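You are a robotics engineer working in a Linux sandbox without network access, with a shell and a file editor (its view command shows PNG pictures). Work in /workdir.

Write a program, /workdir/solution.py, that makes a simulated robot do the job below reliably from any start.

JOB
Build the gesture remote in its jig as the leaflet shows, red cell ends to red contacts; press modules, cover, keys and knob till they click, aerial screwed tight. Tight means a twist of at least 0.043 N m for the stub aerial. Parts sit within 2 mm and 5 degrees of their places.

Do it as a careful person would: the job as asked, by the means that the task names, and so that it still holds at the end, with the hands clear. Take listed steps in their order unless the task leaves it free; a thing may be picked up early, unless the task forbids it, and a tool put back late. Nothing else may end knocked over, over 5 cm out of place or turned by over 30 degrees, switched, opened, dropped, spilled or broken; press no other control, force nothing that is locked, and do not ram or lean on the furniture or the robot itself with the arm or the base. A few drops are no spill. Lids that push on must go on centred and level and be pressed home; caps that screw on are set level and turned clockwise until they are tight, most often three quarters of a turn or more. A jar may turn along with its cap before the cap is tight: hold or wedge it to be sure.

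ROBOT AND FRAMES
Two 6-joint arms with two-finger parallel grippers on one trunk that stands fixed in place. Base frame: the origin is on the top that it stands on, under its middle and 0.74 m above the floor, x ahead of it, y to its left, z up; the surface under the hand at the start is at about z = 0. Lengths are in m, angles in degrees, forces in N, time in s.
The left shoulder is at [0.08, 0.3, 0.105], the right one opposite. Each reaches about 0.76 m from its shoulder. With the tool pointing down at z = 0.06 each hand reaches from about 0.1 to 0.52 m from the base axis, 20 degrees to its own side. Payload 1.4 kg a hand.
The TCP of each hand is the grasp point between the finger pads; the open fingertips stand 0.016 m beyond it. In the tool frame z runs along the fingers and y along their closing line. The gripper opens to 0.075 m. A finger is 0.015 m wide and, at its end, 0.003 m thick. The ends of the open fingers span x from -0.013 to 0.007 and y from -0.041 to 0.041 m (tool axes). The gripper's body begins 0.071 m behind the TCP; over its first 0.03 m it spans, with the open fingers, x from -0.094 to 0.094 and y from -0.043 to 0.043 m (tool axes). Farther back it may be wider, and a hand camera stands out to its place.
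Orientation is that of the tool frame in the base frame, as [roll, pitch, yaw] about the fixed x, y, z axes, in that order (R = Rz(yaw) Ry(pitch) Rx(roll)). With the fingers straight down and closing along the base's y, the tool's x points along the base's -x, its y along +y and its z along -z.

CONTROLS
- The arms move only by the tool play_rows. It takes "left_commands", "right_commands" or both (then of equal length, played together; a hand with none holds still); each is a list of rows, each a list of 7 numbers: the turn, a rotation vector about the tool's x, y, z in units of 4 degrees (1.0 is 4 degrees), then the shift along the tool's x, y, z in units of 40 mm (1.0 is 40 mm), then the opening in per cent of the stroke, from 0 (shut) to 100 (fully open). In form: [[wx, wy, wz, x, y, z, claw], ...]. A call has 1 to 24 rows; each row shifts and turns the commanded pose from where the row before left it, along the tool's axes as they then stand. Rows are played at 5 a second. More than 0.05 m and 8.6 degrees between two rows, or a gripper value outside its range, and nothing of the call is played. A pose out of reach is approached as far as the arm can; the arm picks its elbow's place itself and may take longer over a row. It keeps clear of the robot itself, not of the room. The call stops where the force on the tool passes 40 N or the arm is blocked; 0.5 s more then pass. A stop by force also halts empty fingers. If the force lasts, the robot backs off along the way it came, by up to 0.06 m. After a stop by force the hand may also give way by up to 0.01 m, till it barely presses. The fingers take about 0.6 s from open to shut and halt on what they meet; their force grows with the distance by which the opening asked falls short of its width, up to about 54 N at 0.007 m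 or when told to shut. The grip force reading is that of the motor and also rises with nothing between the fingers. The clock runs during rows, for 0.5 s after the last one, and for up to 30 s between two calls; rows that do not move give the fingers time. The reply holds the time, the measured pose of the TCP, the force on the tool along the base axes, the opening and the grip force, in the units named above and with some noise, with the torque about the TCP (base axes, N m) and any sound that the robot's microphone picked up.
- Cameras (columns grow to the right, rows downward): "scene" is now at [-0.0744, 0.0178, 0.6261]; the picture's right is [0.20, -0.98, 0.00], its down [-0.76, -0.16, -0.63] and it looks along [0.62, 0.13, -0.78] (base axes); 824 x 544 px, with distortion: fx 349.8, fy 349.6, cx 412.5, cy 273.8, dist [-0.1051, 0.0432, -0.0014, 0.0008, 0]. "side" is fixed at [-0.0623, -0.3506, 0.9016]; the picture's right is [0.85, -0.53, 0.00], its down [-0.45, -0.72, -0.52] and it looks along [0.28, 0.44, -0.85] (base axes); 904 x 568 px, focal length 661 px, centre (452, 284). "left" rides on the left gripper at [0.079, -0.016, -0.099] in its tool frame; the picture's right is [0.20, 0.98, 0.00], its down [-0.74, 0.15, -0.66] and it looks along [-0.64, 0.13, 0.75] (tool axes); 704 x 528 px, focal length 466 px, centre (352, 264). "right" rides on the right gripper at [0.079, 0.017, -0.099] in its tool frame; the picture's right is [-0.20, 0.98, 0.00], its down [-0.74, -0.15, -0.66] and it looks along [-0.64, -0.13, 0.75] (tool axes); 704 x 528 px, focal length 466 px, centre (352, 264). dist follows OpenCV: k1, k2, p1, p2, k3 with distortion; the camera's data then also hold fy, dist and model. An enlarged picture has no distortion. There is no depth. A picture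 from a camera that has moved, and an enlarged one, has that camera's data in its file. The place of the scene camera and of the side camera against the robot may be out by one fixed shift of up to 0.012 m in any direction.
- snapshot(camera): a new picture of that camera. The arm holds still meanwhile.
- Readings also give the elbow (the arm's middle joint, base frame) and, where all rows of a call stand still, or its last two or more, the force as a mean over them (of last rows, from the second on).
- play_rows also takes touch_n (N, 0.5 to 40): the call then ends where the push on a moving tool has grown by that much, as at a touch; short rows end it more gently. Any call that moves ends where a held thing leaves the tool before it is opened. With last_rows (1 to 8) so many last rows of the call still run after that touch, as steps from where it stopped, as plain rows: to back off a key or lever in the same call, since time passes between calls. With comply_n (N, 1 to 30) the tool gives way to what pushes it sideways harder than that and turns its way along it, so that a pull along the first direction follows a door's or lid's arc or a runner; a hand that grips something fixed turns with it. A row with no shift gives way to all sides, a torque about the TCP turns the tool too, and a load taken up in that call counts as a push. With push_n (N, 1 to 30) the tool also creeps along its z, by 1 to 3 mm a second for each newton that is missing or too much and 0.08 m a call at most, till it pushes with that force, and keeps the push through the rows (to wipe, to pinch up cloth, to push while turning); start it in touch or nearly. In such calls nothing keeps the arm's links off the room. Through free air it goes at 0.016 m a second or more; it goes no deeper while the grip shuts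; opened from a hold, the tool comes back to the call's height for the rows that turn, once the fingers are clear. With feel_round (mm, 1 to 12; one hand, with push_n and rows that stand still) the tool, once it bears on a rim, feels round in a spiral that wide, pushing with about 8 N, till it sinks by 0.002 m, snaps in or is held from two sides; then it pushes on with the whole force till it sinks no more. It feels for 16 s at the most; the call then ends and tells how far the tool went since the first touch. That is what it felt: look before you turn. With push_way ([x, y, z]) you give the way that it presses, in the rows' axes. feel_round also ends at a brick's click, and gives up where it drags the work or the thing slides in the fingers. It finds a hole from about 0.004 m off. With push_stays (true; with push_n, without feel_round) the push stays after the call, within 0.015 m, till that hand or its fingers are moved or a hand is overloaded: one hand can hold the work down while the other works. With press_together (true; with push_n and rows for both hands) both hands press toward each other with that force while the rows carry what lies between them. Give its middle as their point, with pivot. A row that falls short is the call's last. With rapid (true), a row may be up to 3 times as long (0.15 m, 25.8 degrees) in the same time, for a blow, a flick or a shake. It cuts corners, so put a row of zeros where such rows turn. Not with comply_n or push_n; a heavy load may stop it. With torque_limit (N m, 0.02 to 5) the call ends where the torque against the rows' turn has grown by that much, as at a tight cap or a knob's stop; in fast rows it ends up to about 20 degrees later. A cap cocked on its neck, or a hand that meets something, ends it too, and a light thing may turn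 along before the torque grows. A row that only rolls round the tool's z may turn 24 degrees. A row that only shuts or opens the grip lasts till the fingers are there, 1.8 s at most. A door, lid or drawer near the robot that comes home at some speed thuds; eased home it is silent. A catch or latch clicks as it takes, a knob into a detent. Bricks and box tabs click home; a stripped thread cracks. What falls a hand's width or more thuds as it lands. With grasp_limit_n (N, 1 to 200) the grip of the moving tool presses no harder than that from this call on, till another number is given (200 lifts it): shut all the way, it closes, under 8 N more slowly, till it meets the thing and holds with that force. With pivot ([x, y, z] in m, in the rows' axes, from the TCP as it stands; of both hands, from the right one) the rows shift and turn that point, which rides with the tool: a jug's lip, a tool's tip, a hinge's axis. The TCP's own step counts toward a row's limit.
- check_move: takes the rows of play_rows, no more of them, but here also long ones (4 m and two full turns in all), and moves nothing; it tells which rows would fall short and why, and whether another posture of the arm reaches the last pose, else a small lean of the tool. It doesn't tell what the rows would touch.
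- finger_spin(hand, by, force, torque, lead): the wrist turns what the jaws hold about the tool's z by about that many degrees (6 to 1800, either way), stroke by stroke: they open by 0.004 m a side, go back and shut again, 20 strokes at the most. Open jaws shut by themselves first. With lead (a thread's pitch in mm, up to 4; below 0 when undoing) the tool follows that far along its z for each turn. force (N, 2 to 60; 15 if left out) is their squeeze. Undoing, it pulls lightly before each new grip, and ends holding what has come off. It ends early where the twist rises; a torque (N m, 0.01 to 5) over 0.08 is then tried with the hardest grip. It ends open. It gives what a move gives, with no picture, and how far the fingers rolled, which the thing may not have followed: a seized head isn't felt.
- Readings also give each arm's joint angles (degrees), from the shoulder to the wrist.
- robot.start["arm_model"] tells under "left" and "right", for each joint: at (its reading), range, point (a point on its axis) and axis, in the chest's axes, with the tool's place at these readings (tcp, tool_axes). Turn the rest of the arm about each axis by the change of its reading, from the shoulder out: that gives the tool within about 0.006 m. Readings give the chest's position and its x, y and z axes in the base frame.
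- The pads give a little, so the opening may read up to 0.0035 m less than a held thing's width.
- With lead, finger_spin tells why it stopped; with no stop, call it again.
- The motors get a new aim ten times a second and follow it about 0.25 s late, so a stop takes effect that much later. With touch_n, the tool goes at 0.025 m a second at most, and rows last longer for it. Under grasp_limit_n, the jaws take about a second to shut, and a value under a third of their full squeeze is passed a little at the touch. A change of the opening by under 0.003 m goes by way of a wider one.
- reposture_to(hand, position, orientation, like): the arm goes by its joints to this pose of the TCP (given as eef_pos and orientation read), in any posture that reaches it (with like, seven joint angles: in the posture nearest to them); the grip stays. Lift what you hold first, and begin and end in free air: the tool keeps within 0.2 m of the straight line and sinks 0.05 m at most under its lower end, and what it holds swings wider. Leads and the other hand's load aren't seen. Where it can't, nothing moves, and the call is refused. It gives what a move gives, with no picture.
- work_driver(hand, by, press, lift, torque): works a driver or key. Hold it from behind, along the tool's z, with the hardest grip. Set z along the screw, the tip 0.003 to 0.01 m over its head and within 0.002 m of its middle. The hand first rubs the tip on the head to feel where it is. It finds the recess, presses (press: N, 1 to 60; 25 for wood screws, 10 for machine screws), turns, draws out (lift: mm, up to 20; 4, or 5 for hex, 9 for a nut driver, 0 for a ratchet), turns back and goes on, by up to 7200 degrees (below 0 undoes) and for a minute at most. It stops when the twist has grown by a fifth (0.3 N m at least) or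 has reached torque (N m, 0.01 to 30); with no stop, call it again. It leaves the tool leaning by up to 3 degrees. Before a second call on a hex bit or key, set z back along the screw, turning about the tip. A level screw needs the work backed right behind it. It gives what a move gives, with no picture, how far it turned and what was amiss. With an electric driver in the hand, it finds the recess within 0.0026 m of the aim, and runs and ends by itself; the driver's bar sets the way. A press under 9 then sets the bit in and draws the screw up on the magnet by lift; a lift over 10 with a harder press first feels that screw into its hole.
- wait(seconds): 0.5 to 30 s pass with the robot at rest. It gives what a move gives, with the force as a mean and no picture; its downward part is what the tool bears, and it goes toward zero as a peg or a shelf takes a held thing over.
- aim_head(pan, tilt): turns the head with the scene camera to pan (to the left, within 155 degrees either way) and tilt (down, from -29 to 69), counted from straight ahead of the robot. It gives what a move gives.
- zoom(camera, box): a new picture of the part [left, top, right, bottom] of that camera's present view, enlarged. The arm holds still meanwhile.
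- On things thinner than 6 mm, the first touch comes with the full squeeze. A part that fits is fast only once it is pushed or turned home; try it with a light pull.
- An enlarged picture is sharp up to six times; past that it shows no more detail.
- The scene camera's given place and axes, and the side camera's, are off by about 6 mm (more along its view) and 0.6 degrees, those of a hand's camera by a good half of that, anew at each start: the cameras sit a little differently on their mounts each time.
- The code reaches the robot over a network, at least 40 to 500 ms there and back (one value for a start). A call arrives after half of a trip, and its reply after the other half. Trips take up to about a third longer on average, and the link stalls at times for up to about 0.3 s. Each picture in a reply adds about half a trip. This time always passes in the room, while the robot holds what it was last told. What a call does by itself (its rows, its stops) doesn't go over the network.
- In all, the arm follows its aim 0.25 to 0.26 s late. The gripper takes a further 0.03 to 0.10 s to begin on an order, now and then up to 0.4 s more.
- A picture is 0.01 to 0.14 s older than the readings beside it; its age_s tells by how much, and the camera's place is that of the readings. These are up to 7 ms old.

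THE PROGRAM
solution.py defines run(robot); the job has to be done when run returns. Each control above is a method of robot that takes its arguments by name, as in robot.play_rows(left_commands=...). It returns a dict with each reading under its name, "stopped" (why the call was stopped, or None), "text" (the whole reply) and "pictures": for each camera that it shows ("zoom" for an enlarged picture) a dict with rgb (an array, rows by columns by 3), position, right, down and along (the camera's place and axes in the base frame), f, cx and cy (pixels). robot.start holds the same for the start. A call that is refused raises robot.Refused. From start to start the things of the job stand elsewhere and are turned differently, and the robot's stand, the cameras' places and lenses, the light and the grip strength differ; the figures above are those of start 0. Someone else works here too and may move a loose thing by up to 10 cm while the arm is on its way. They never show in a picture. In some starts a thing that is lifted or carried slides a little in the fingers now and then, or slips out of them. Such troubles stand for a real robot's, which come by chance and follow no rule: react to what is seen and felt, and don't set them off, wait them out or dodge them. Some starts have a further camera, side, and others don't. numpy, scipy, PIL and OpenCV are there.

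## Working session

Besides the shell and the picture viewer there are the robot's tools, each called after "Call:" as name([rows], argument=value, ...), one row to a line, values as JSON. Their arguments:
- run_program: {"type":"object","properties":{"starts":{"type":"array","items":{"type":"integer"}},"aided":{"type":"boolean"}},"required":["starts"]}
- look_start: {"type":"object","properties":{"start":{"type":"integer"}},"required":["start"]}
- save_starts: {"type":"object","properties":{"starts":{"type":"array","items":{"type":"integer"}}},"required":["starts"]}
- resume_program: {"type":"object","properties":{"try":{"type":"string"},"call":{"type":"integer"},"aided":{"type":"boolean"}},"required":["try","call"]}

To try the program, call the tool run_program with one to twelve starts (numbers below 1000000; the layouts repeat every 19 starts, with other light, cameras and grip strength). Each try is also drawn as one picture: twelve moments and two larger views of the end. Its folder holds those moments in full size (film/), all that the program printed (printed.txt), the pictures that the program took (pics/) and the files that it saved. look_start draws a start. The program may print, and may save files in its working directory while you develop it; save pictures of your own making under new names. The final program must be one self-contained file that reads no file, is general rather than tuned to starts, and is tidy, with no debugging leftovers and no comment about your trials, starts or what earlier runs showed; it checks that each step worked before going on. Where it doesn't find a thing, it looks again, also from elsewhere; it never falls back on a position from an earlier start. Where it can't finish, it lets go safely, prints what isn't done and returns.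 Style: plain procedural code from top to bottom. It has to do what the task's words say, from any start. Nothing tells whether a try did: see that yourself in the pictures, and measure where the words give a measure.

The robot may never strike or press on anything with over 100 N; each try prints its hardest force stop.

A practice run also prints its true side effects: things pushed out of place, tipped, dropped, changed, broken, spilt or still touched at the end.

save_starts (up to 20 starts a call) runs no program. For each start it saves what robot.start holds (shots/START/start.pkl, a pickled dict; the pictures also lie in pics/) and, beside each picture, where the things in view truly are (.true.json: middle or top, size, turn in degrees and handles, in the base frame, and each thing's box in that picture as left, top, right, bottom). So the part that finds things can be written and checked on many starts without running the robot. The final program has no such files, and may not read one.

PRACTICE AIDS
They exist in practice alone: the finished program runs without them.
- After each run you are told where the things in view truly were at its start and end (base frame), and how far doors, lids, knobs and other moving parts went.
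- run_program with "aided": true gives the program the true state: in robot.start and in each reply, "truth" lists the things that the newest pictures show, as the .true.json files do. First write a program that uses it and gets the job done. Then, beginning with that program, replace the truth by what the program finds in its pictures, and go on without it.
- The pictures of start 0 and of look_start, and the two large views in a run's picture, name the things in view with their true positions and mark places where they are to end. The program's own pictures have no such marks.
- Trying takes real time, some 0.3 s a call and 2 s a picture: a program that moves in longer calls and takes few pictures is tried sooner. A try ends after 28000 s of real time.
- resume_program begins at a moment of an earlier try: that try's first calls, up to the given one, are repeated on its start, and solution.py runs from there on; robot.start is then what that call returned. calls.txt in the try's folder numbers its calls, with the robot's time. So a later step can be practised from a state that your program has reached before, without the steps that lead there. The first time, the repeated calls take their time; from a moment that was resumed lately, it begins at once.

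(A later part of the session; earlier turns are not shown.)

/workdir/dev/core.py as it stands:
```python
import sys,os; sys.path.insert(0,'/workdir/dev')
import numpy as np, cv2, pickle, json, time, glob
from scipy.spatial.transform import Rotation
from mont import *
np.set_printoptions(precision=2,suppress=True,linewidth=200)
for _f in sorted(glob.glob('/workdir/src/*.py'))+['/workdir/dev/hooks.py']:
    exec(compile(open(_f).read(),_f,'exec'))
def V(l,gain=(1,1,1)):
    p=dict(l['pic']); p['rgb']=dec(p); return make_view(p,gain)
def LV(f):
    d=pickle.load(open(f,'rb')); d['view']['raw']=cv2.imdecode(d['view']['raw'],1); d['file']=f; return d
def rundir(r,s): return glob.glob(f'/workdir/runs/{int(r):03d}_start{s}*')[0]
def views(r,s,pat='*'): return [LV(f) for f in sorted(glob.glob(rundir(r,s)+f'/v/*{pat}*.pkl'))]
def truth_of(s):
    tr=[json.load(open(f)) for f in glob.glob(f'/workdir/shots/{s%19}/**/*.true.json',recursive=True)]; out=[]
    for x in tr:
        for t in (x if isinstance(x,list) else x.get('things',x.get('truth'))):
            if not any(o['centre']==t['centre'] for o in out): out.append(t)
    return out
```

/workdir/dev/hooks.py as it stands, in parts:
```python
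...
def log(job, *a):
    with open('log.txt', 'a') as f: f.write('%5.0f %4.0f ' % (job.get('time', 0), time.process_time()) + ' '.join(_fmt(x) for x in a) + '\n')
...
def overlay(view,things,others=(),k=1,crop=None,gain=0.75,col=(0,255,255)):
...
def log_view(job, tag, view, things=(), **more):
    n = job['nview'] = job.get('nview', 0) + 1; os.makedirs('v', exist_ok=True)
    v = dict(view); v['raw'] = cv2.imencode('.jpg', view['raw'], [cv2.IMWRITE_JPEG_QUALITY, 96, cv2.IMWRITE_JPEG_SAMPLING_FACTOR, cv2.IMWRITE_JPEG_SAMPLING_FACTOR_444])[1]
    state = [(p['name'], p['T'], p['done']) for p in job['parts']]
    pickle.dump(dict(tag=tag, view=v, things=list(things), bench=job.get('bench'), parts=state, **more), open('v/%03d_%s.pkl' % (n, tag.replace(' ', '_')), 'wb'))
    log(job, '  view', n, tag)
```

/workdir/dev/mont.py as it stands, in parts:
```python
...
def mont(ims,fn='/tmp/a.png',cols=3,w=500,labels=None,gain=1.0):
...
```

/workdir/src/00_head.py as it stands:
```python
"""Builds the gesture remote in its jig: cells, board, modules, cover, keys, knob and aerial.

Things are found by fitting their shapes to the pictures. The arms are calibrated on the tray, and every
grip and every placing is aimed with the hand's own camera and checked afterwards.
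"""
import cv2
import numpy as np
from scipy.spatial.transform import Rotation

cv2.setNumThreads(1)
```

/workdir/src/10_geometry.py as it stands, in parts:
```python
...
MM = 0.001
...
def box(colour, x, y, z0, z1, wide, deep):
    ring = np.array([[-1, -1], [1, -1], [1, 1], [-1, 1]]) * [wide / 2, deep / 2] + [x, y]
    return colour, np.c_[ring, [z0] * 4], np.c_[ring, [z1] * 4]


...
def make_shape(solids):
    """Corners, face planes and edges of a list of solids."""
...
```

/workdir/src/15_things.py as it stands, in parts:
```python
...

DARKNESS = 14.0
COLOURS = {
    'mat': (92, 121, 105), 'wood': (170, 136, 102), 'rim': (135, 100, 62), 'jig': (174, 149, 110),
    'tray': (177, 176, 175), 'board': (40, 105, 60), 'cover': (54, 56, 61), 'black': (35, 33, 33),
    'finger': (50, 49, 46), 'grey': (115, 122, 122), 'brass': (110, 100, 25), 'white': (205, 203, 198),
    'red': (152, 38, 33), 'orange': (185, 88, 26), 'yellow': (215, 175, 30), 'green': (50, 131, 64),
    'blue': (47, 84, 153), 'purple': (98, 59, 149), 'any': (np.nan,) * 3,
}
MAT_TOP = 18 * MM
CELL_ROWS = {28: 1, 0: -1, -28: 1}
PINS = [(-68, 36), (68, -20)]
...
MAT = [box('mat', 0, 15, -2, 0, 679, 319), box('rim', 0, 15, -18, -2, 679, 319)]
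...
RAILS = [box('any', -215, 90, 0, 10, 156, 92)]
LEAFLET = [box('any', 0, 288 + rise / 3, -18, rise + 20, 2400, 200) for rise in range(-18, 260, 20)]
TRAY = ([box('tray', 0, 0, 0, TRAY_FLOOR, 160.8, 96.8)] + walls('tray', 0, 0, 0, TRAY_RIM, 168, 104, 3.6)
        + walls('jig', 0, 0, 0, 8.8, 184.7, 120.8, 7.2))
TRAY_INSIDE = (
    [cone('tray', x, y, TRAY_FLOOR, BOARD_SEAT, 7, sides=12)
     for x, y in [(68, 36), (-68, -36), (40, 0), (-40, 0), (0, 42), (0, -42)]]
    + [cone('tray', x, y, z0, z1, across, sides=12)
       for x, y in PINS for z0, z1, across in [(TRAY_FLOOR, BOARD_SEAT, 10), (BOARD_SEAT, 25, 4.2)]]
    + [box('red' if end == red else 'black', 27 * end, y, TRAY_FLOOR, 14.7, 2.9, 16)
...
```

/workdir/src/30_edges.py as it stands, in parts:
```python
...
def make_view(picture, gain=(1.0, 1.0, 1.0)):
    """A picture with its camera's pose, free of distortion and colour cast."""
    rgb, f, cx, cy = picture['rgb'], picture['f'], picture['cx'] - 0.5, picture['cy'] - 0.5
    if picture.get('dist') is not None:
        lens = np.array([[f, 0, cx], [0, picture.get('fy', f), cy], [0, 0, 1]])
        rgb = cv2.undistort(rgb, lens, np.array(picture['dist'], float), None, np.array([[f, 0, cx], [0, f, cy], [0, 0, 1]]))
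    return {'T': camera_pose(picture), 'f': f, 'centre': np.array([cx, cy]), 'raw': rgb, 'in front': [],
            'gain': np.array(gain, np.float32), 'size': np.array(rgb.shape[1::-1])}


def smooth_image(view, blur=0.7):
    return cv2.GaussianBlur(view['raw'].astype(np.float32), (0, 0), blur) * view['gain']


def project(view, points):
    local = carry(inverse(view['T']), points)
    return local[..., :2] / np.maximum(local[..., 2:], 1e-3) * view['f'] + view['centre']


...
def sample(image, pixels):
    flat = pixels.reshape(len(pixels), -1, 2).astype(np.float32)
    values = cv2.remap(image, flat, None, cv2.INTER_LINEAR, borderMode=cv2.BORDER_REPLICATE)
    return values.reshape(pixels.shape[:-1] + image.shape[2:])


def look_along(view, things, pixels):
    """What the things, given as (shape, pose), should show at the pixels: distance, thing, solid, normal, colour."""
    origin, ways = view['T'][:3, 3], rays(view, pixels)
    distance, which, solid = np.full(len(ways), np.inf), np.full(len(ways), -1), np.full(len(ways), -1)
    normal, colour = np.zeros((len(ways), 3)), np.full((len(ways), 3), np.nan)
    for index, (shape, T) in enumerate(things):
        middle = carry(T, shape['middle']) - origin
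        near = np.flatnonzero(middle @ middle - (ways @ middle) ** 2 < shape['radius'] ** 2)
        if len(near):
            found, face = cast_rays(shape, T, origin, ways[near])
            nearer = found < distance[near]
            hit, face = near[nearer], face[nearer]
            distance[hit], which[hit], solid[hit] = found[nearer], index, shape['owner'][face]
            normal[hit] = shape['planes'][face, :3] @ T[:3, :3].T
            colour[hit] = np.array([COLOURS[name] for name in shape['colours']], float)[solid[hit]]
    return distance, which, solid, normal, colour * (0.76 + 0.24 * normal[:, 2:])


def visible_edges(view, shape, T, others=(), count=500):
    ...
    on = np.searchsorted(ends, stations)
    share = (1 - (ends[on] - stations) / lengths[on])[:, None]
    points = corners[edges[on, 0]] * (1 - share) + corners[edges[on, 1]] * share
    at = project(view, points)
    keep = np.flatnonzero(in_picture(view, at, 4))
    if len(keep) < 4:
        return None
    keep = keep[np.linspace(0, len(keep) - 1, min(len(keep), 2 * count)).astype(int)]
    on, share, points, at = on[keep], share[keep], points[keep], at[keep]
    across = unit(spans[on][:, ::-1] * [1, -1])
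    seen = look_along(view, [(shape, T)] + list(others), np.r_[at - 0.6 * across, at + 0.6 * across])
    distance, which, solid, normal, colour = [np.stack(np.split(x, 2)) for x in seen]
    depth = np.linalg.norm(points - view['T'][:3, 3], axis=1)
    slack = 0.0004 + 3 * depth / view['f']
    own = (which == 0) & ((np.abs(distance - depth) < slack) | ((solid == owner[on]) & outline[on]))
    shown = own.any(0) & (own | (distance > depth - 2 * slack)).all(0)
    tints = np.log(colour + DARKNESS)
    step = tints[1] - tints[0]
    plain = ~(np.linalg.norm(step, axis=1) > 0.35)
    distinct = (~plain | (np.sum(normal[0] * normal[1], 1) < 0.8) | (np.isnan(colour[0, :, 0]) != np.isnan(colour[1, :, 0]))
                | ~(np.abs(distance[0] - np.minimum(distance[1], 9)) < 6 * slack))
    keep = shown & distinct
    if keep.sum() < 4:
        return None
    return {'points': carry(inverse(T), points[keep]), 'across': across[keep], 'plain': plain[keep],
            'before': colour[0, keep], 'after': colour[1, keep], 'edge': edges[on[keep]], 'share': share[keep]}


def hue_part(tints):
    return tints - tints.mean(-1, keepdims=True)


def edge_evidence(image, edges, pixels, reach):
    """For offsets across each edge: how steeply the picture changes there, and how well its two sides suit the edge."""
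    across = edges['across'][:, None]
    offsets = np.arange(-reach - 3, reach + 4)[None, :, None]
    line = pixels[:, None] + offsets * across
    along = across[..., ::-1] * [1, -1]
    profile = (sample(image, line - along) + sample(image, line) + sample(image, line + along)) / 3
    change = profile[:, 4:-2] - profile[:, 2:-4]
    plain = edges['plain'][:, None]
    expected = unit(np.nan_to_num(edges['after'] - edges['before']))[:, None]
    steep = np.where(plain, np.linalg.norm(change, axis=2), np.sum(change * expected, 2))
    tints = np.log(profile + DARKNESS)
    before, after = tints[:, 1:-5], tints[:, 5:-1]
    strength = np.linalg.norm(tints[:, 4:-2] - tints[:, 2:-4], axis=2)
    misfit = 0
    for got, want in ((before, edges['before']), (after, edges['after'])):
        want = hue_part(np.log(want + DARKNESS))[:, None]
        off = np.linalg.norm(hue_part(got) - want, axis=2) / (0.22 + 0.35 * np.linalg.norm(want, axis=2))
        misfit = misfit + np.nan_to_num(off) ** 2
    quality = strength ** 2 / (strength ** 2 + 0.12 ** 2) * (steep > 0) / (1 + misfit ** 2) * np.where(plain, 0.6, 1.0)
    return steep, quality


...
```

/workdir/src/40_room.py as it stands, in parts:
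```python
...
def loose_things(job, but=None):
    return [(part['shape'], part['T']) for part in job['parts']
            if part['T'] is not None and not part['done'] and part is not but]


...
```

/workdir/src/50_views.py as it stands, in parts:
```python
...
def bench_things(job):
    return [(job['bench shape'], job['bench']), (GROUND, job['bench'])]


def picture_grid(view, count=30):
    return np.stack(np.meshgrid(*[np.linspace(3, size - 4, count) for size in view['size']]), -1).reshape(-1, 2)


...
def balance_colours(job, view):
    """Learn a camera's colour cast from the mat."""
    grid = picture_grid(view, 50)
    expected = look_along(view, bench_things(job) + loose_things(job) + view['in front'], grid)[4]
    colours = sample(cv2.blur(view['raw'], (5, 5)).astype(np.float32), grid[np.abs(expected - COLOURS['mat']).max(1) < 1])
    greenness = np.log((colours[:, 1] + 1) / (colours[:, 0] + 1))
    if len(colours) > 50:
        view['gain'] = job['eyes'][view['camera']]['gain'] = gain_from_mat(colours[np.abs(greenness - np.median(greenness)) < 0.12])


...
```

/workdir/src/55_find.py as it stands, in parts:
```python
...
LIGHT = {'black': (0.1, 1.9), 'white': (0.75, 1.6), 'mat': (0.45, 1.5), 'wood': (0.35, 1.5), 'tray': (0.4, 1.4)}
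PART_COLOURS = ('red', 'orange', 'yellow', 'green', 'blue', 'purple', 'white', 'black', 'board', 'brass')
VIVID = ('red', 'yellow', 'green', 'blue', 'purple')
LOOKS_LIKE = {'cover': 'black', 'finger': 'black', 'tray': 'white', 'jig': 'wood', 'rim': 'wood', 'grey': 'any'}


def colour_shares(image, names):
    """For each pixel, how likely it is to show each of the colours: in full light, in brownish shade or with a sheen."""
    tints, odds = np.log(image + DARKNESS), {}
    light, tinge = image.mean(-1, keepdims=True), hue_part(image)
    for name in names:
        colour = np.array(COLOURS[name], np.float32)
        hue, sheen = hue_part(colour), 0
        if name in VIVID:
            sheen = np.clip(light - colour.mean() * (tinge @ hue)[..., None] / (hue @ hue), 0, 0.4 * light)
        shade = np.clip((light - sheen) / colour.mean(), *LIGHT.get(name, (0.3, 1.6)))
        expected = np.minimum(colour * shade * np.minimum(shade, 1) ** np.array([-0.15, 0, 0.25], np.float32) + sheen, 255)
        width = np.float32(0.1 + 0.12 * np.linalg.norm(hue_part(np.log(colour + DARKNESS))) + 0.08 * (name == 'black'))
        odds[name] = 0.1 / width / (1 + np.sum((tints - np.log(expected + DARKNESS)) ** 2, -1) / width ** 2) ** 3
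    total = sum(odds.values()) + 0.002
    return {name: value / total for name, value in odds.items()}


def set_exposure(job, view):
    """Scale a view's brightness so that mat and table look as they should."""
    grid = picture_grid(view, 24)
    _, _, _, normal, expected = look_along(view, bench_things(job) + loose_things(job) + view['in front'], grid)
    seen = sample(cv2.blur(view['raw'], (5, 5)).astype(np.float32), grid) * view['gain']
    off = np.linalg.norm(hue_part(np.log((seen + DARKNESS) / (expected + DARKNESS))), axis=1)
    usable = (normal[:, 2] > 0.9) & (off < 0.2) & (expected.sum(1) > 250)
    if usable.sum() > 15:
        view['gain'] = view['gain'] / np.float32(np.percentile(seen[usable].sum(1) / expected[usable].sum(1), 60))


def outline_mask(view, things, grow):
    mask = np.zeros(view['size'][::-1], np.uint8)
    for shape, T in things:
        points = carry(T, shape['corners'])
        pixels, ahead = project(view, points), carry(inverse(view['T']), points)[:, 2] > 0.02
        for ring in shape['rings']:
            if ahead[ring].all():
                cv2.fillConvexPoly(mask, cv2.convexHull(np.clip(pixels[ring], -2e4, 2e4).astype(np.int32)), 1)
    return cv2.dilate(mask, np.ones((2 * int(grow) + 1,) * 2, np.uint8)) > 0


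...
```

View /tmp/a.png

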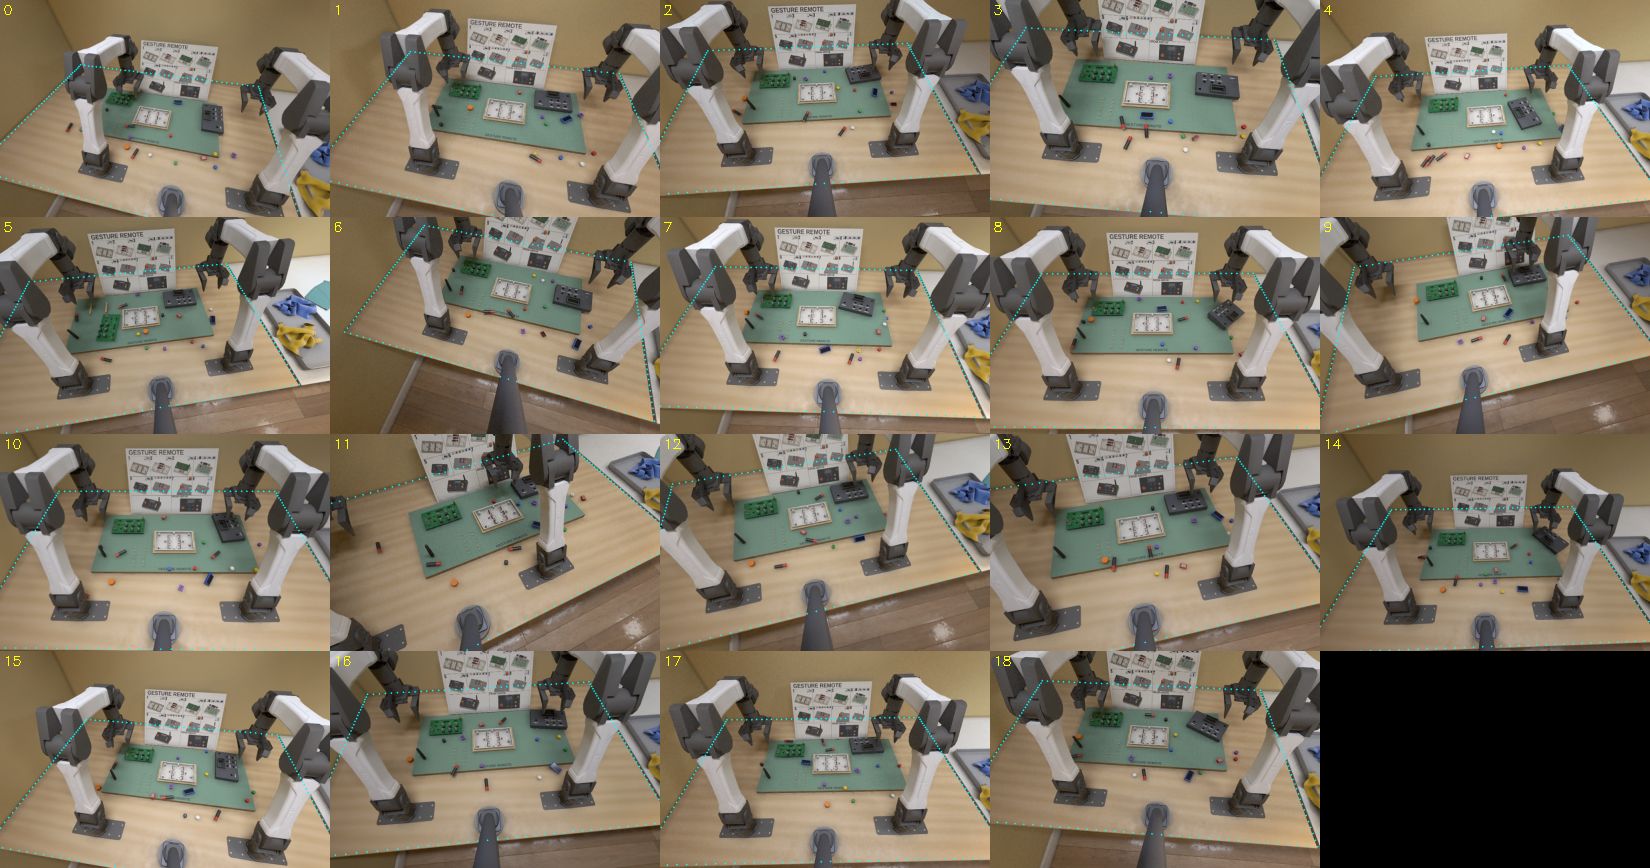

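```bash
cd /workdir
cat > src/25_colours.py <<'E'
# ---------------------------------------------------------------- colours in light and shade

PALETTE = list(COLOURS)
PALETTE_RGB = np.array(list(COLOURS.values()), np.float32)
DARKNESS, TINT_STEP, TINT_COUNT = 14.0, 0.065, 50
SHADE = np.array([0.09, 0.06, 0.02])


def lighting(direct):
    """How bright red, green and blue look with that share of the direct light; what is left in shade is brownish."""
    return (direct + (1 - direct) * SHADE) ** (1 / 2.2)


def tint_index(rgb):
    steps = np.clip(np.log(np.maximum(rgb, 0) / DARKNESS + 1) / TINT_STEP + 0.5, 0, TINT_COUNT - 1).astype(int)
    return steps @ [TINT_COUNT ** 2, TINT_COUNT, 1]


def tint_tables(count=60000):
    """For each colour and each tint in a picture: how often the colour shows as that tint, and how well the two suit."""
    chance = np.random.default_rng(0)
    direct = np.where(chance.random((count, 1)) < 0.45, 1.0, chance.random((count, 1)) ** 2)
    light = lighting(direct) * np.exp(chance.normal(0, 0.15, (count, 1)) - chance.exponential(0.15, (count, 1)) * (1 - direct))
    sheen = chance.exponential(1, (count, 1)) ** 1.5
    cast, grain = np.exp(chance.normal(0, 0.025, (count, 3))), chance.normal(0, 1.2, (count, 3))
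    often, suits = [], []
    for name, colour in zip(PALETTE[:-1], PALETTE_RGB):
        gloss = 7 if name in MATT else 32
        seen = np.minimum((colour ** 2.2 + sheen * gloss ** 2.2) ** (1 / 2.2) * light, 300) * cast + grain
        counts = np.bincount(tint_index(seen), minlength=TINT_COUNT ** 3).reshape([TINT_COUNT] * 3).astype(np.float32) / count
        often.append(gaussian_filter(counts, 0.6).ravel() + 0.05 * gaussian_filter(counts, 2.0).ravel())
        suits.append(1 - 1 / (1 + gaussian_filter(counts, 1.4).ravel() / 1e-5))
    return np.array(often + [0 * often[0] + 2e-6]), np.array(suits + [0 * suits[0] + 0.9])


TINT_ODDS, TINT_SUITS = tint_tables()


def colour_shares(image, names):
    """For each pixel, how likely it is to show each of the colours."""
    index = tint_index(image)
    odds = {name: TINT_ODDS[PALETTE.index(name)][index] for name in names}
    total = sum(odds.values()) + 2e-7
    return {name: value / total for name, value in odds.items()}


E
python - <<'E'
def sub(f,a,b,n=1):
    s=open(f).read(); assert a in s,(f,a); open(f,'w').write(s.replace(a,b) if n==0 else s.replace(a,b,n))
def cut(f,a,b,new):
    s=open(f).read(); i=s.index(a); j=s.index(b,i) if b else len(s); open(f,'w').write(s[:i]+new+s[j:])
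open('/workdir/dev/ed.py','w').write('''def sub(f,a,b,n=1):
    f='/workdir/src/'+f; s=open(f).read(); assert a in s,(f,a); open(f,'w').write(s.replace(a,b) if n==0 else s.replace(a,b,n))
def cut(f,a,b,new):
    f='/workdir/src/'+f; s=open(f).read(); i=s.index(a); j=s.index(b,i+1) if b else len(s); open(f,'w').write(s[:i]+new+s[j:])
''')
import sys; sys.path.insert(0,'dev')
from ed import *
sub('00_head.py','from scipy.spatial','from scipy.ndimage import gaussian_filter\nfrom scipy.spatial')
sub('15_things.py','DARKNESS = 14.0\n','')
sub('15_things.py',"'any': (np.nan,) * 3,\n}","'any': (np.nan,) * 3,\n}\nMATT = ('mat', 'wood', 'rim', 'jig')")
sub('15_things.py',"'wood': (170, 136, 102)","'wood': (168, 141, 108)")
sub('15_things.py',"'board': (40, 105, 60)","'board': (26, 88, 44)")
sub('15_things.py',"'black': (35, 33, 33)","'black': (27, 26, 27)")
sub('15_things.py',"'cover': (54, 56, 61)","'cover': (52, 53, 58)")
sub('15_things.py',"'white': (205, 203, 198)","'white': (232, 230, 228)")
sub('15_things.py',"'tray': (177, 176, 175)","'tray': (190, 188, 185)")
sub('15_things.py',"'red': (152, 38, 33), 'orange': (185, 88, 26), 'yellow': (215, 175, 30), 'green': (50, 131, 64)","'red': (160, 32, 26), 'orange': (200, 92, 16), 'yellow': (212, 170, 14), 'green': (46, 128, 60)")
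sub('15_things.py',"'blue': (47, 84, 153), 'purple': (98, 59, 149)","'blue': (38, 76, 158), 'purple': (98, 55, 149)")
sub('15_things.py',"LEAFLET = [box('any', 0, 288 + rise / 3, -18, rise + 20, 2400, 200) for rise in range(-18, 260, 20)]","LEAFLET = [box('any', 0, 288 + rise / 3, -18, rise + 20, 2400, 200) for rise in range(-18, 260, 20)]\nWALL = [box('any', TABLE_ENDS[0] - 200, 0, -18, 1000, 400, 2400)]")
sub('15_things.py',"MAT_TOP = 18 * MM","MAT_TOP = 18 * MM\nTABLE_ENDS = (-680, 612)")
cut('30_edges.py','def smooth_image','def project','''def smooth_image(view, blur=0.7):
    blur = round(blur, 1)
    if blur not in view['blurred']:
        view['blurred'][blur] = cv2.GaussianBlur(view['raw'].astype(np.float32), (0, 0), blur)
    return view['blurred'][blur] * view['gain']


''')
sub('30_edges.py',"'in front': [],","'in front': [], 'blurred': {},")
sub('30_edges.py',"normal, colour = np.zeros((len(ways), 3)), np.full((len(ways), 3), np.nan)","normal, colour = np.zeros((len(ways), 3)), np.full(len(ways), PALETTE.index('any'))")
sub('30_edges.py',"""np.array([COLOURS[name] for name in shape['colours']], float)[solid[hit]]
    return distance, which, solid, normal, colour * (0.76 + 0.24 * normal[:, 2:])""","""np.array([PALETTE.index(name) for name in shape['colours']])[solid[hit]]
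    return distance, which, solid, normal, colour""")
sub('30_edges.py',"distance, which, solid, normal, colour = [np.stack(np.split(x, 2)) for x in seen]","distance, which, solid, normal, names = [np.stack(np.split(x, 2)) for x in seen]\n    colour = PALETTE_RGB[names] * lighting(0.25 * (1 + normal[..., 2:]) ** 2)")
sub('30_edges.py',"plain = ~(np.linalg.norm(step, axis=1) > 0.35)","plain = ~(np.linalg.norm(step, axis=1) > 0.35) | (names[0] == names[1])")
sub('30_edges.py',"'edge': edges[on[keep]], 'share': share[keep]}","'names': names[:, keep]}")
sub('30_edges.py',"on, share, points, at = on[keep], share[keep], points[keep], at[keep]","on, points, at = on[keep], points[keep], at[keep]")
cut('30_edges.py','def hue_part','def edge_evidence','')
cut('30_edges.py',"    before, after = tints[:, 1:-5], tints[:, 5:-1]","    return steep, quality","""    strength = np.linalg.norm(tints[:, 4:-2] - tints[:, 2:-4], axis=2)
    index = tint_index(profile)
    suit = TINT_SUITS[edges['names'][0][:, None], index[:, 1:-5]] * TINT_SUITS[edges['names'][1][:, None], index[:, 5:-1]]
    quality = strength ** 2 / (strength ** 2 + 0.1 ** 2) * (steep > 0) * (0.1 + 0.9 * suit) * np.where(plain, 0.6, 1.0)
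""")
sub('50_views.py',"grid[np.abs(expected - COLOURS['mat']).max(1) < 1]","grid[expected == PALETTE.index('mat')]")
cut('55_find.py',"LIGHT = ","PART_COLOURS","")
sub('55_find.py',"VIVID = ('red', 'yellow', 'green', 'blue', 'purple')\n","")
cut('55_find.py',"def colour_shares","def outline_mask",'''def set_exposure(job, view):
    """Scale a view's brightness so that mat and table look as they should."""
    grid = picture_grid(view, 24)
    expected = look_along(view, bench_things(job) + loose_things(job) + view['in front'], grid)[4]
    scales = np.geomspace(0.2, 2.5, 60, dtype=np.float32)
    seen = sample(smooth_image(view, 1.5), grid)
    fits = np.log(TINT_ODDS[expected, tint_index(seen * scales[:, None, None])] + 1e-5).sum(1)
    view['gain'] = view['gain'] * scales[(gaussian_filter(fits, 2) - 10 * np.log(scales) ** 2).argmax()]


''')
sub('../dev/hooks.py',"v = dict(view);","v = {**view, 'blurred': {}};")
sub('../dev/core.py',"d['file']=f;","d['file']=f; d['view']['blurred']={};")
E
cat > dev/t17.py <<'E'
from core import *
t=time.time(); tint_tables(); print(time.time()-t)
ims=[]
names=PART_COLOURS+('mat','wood')
for s,ns in [(0,[39,40,44,47,49,52,53,13,14,18]),(7,[27,31,34,35,26,30,4,6])]:
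  for d in views(5,s):
    if int(os.path.basename(d['file'])[:3]) not in ns: continue
    v=d['view']; job={'parts':[],'bench':d['bench']}; job['bench shape']=make_shape(TRAY+TRAY_INSIDE+MAT); g=v['gain'][1]; set_exposure(job,v)
    sh=colour_shares(smooth_image(v,1.0),names); im=sum(sh[n][...,None]*np.array(COLOURS[n]) for n in names)+(1-sum(sh.values()))[...,None]*np.array([255,0,255])
    ims+= [overlay(v,[],gain=1),im.astype(np.uint8)]; print(round(float(v['gain'][1]/g),2),end=' ')
mont(ims,cols=6,w=270)
E
python dev/t17.py
```

```text
0.15199065208435059
0.97 0.51 1.02 0.66 0.97 0.82 0.69 0.75 0.93 0.86 0.47 1.02 0.89 0.86 0.72 0.66 0.97 0.89 
```

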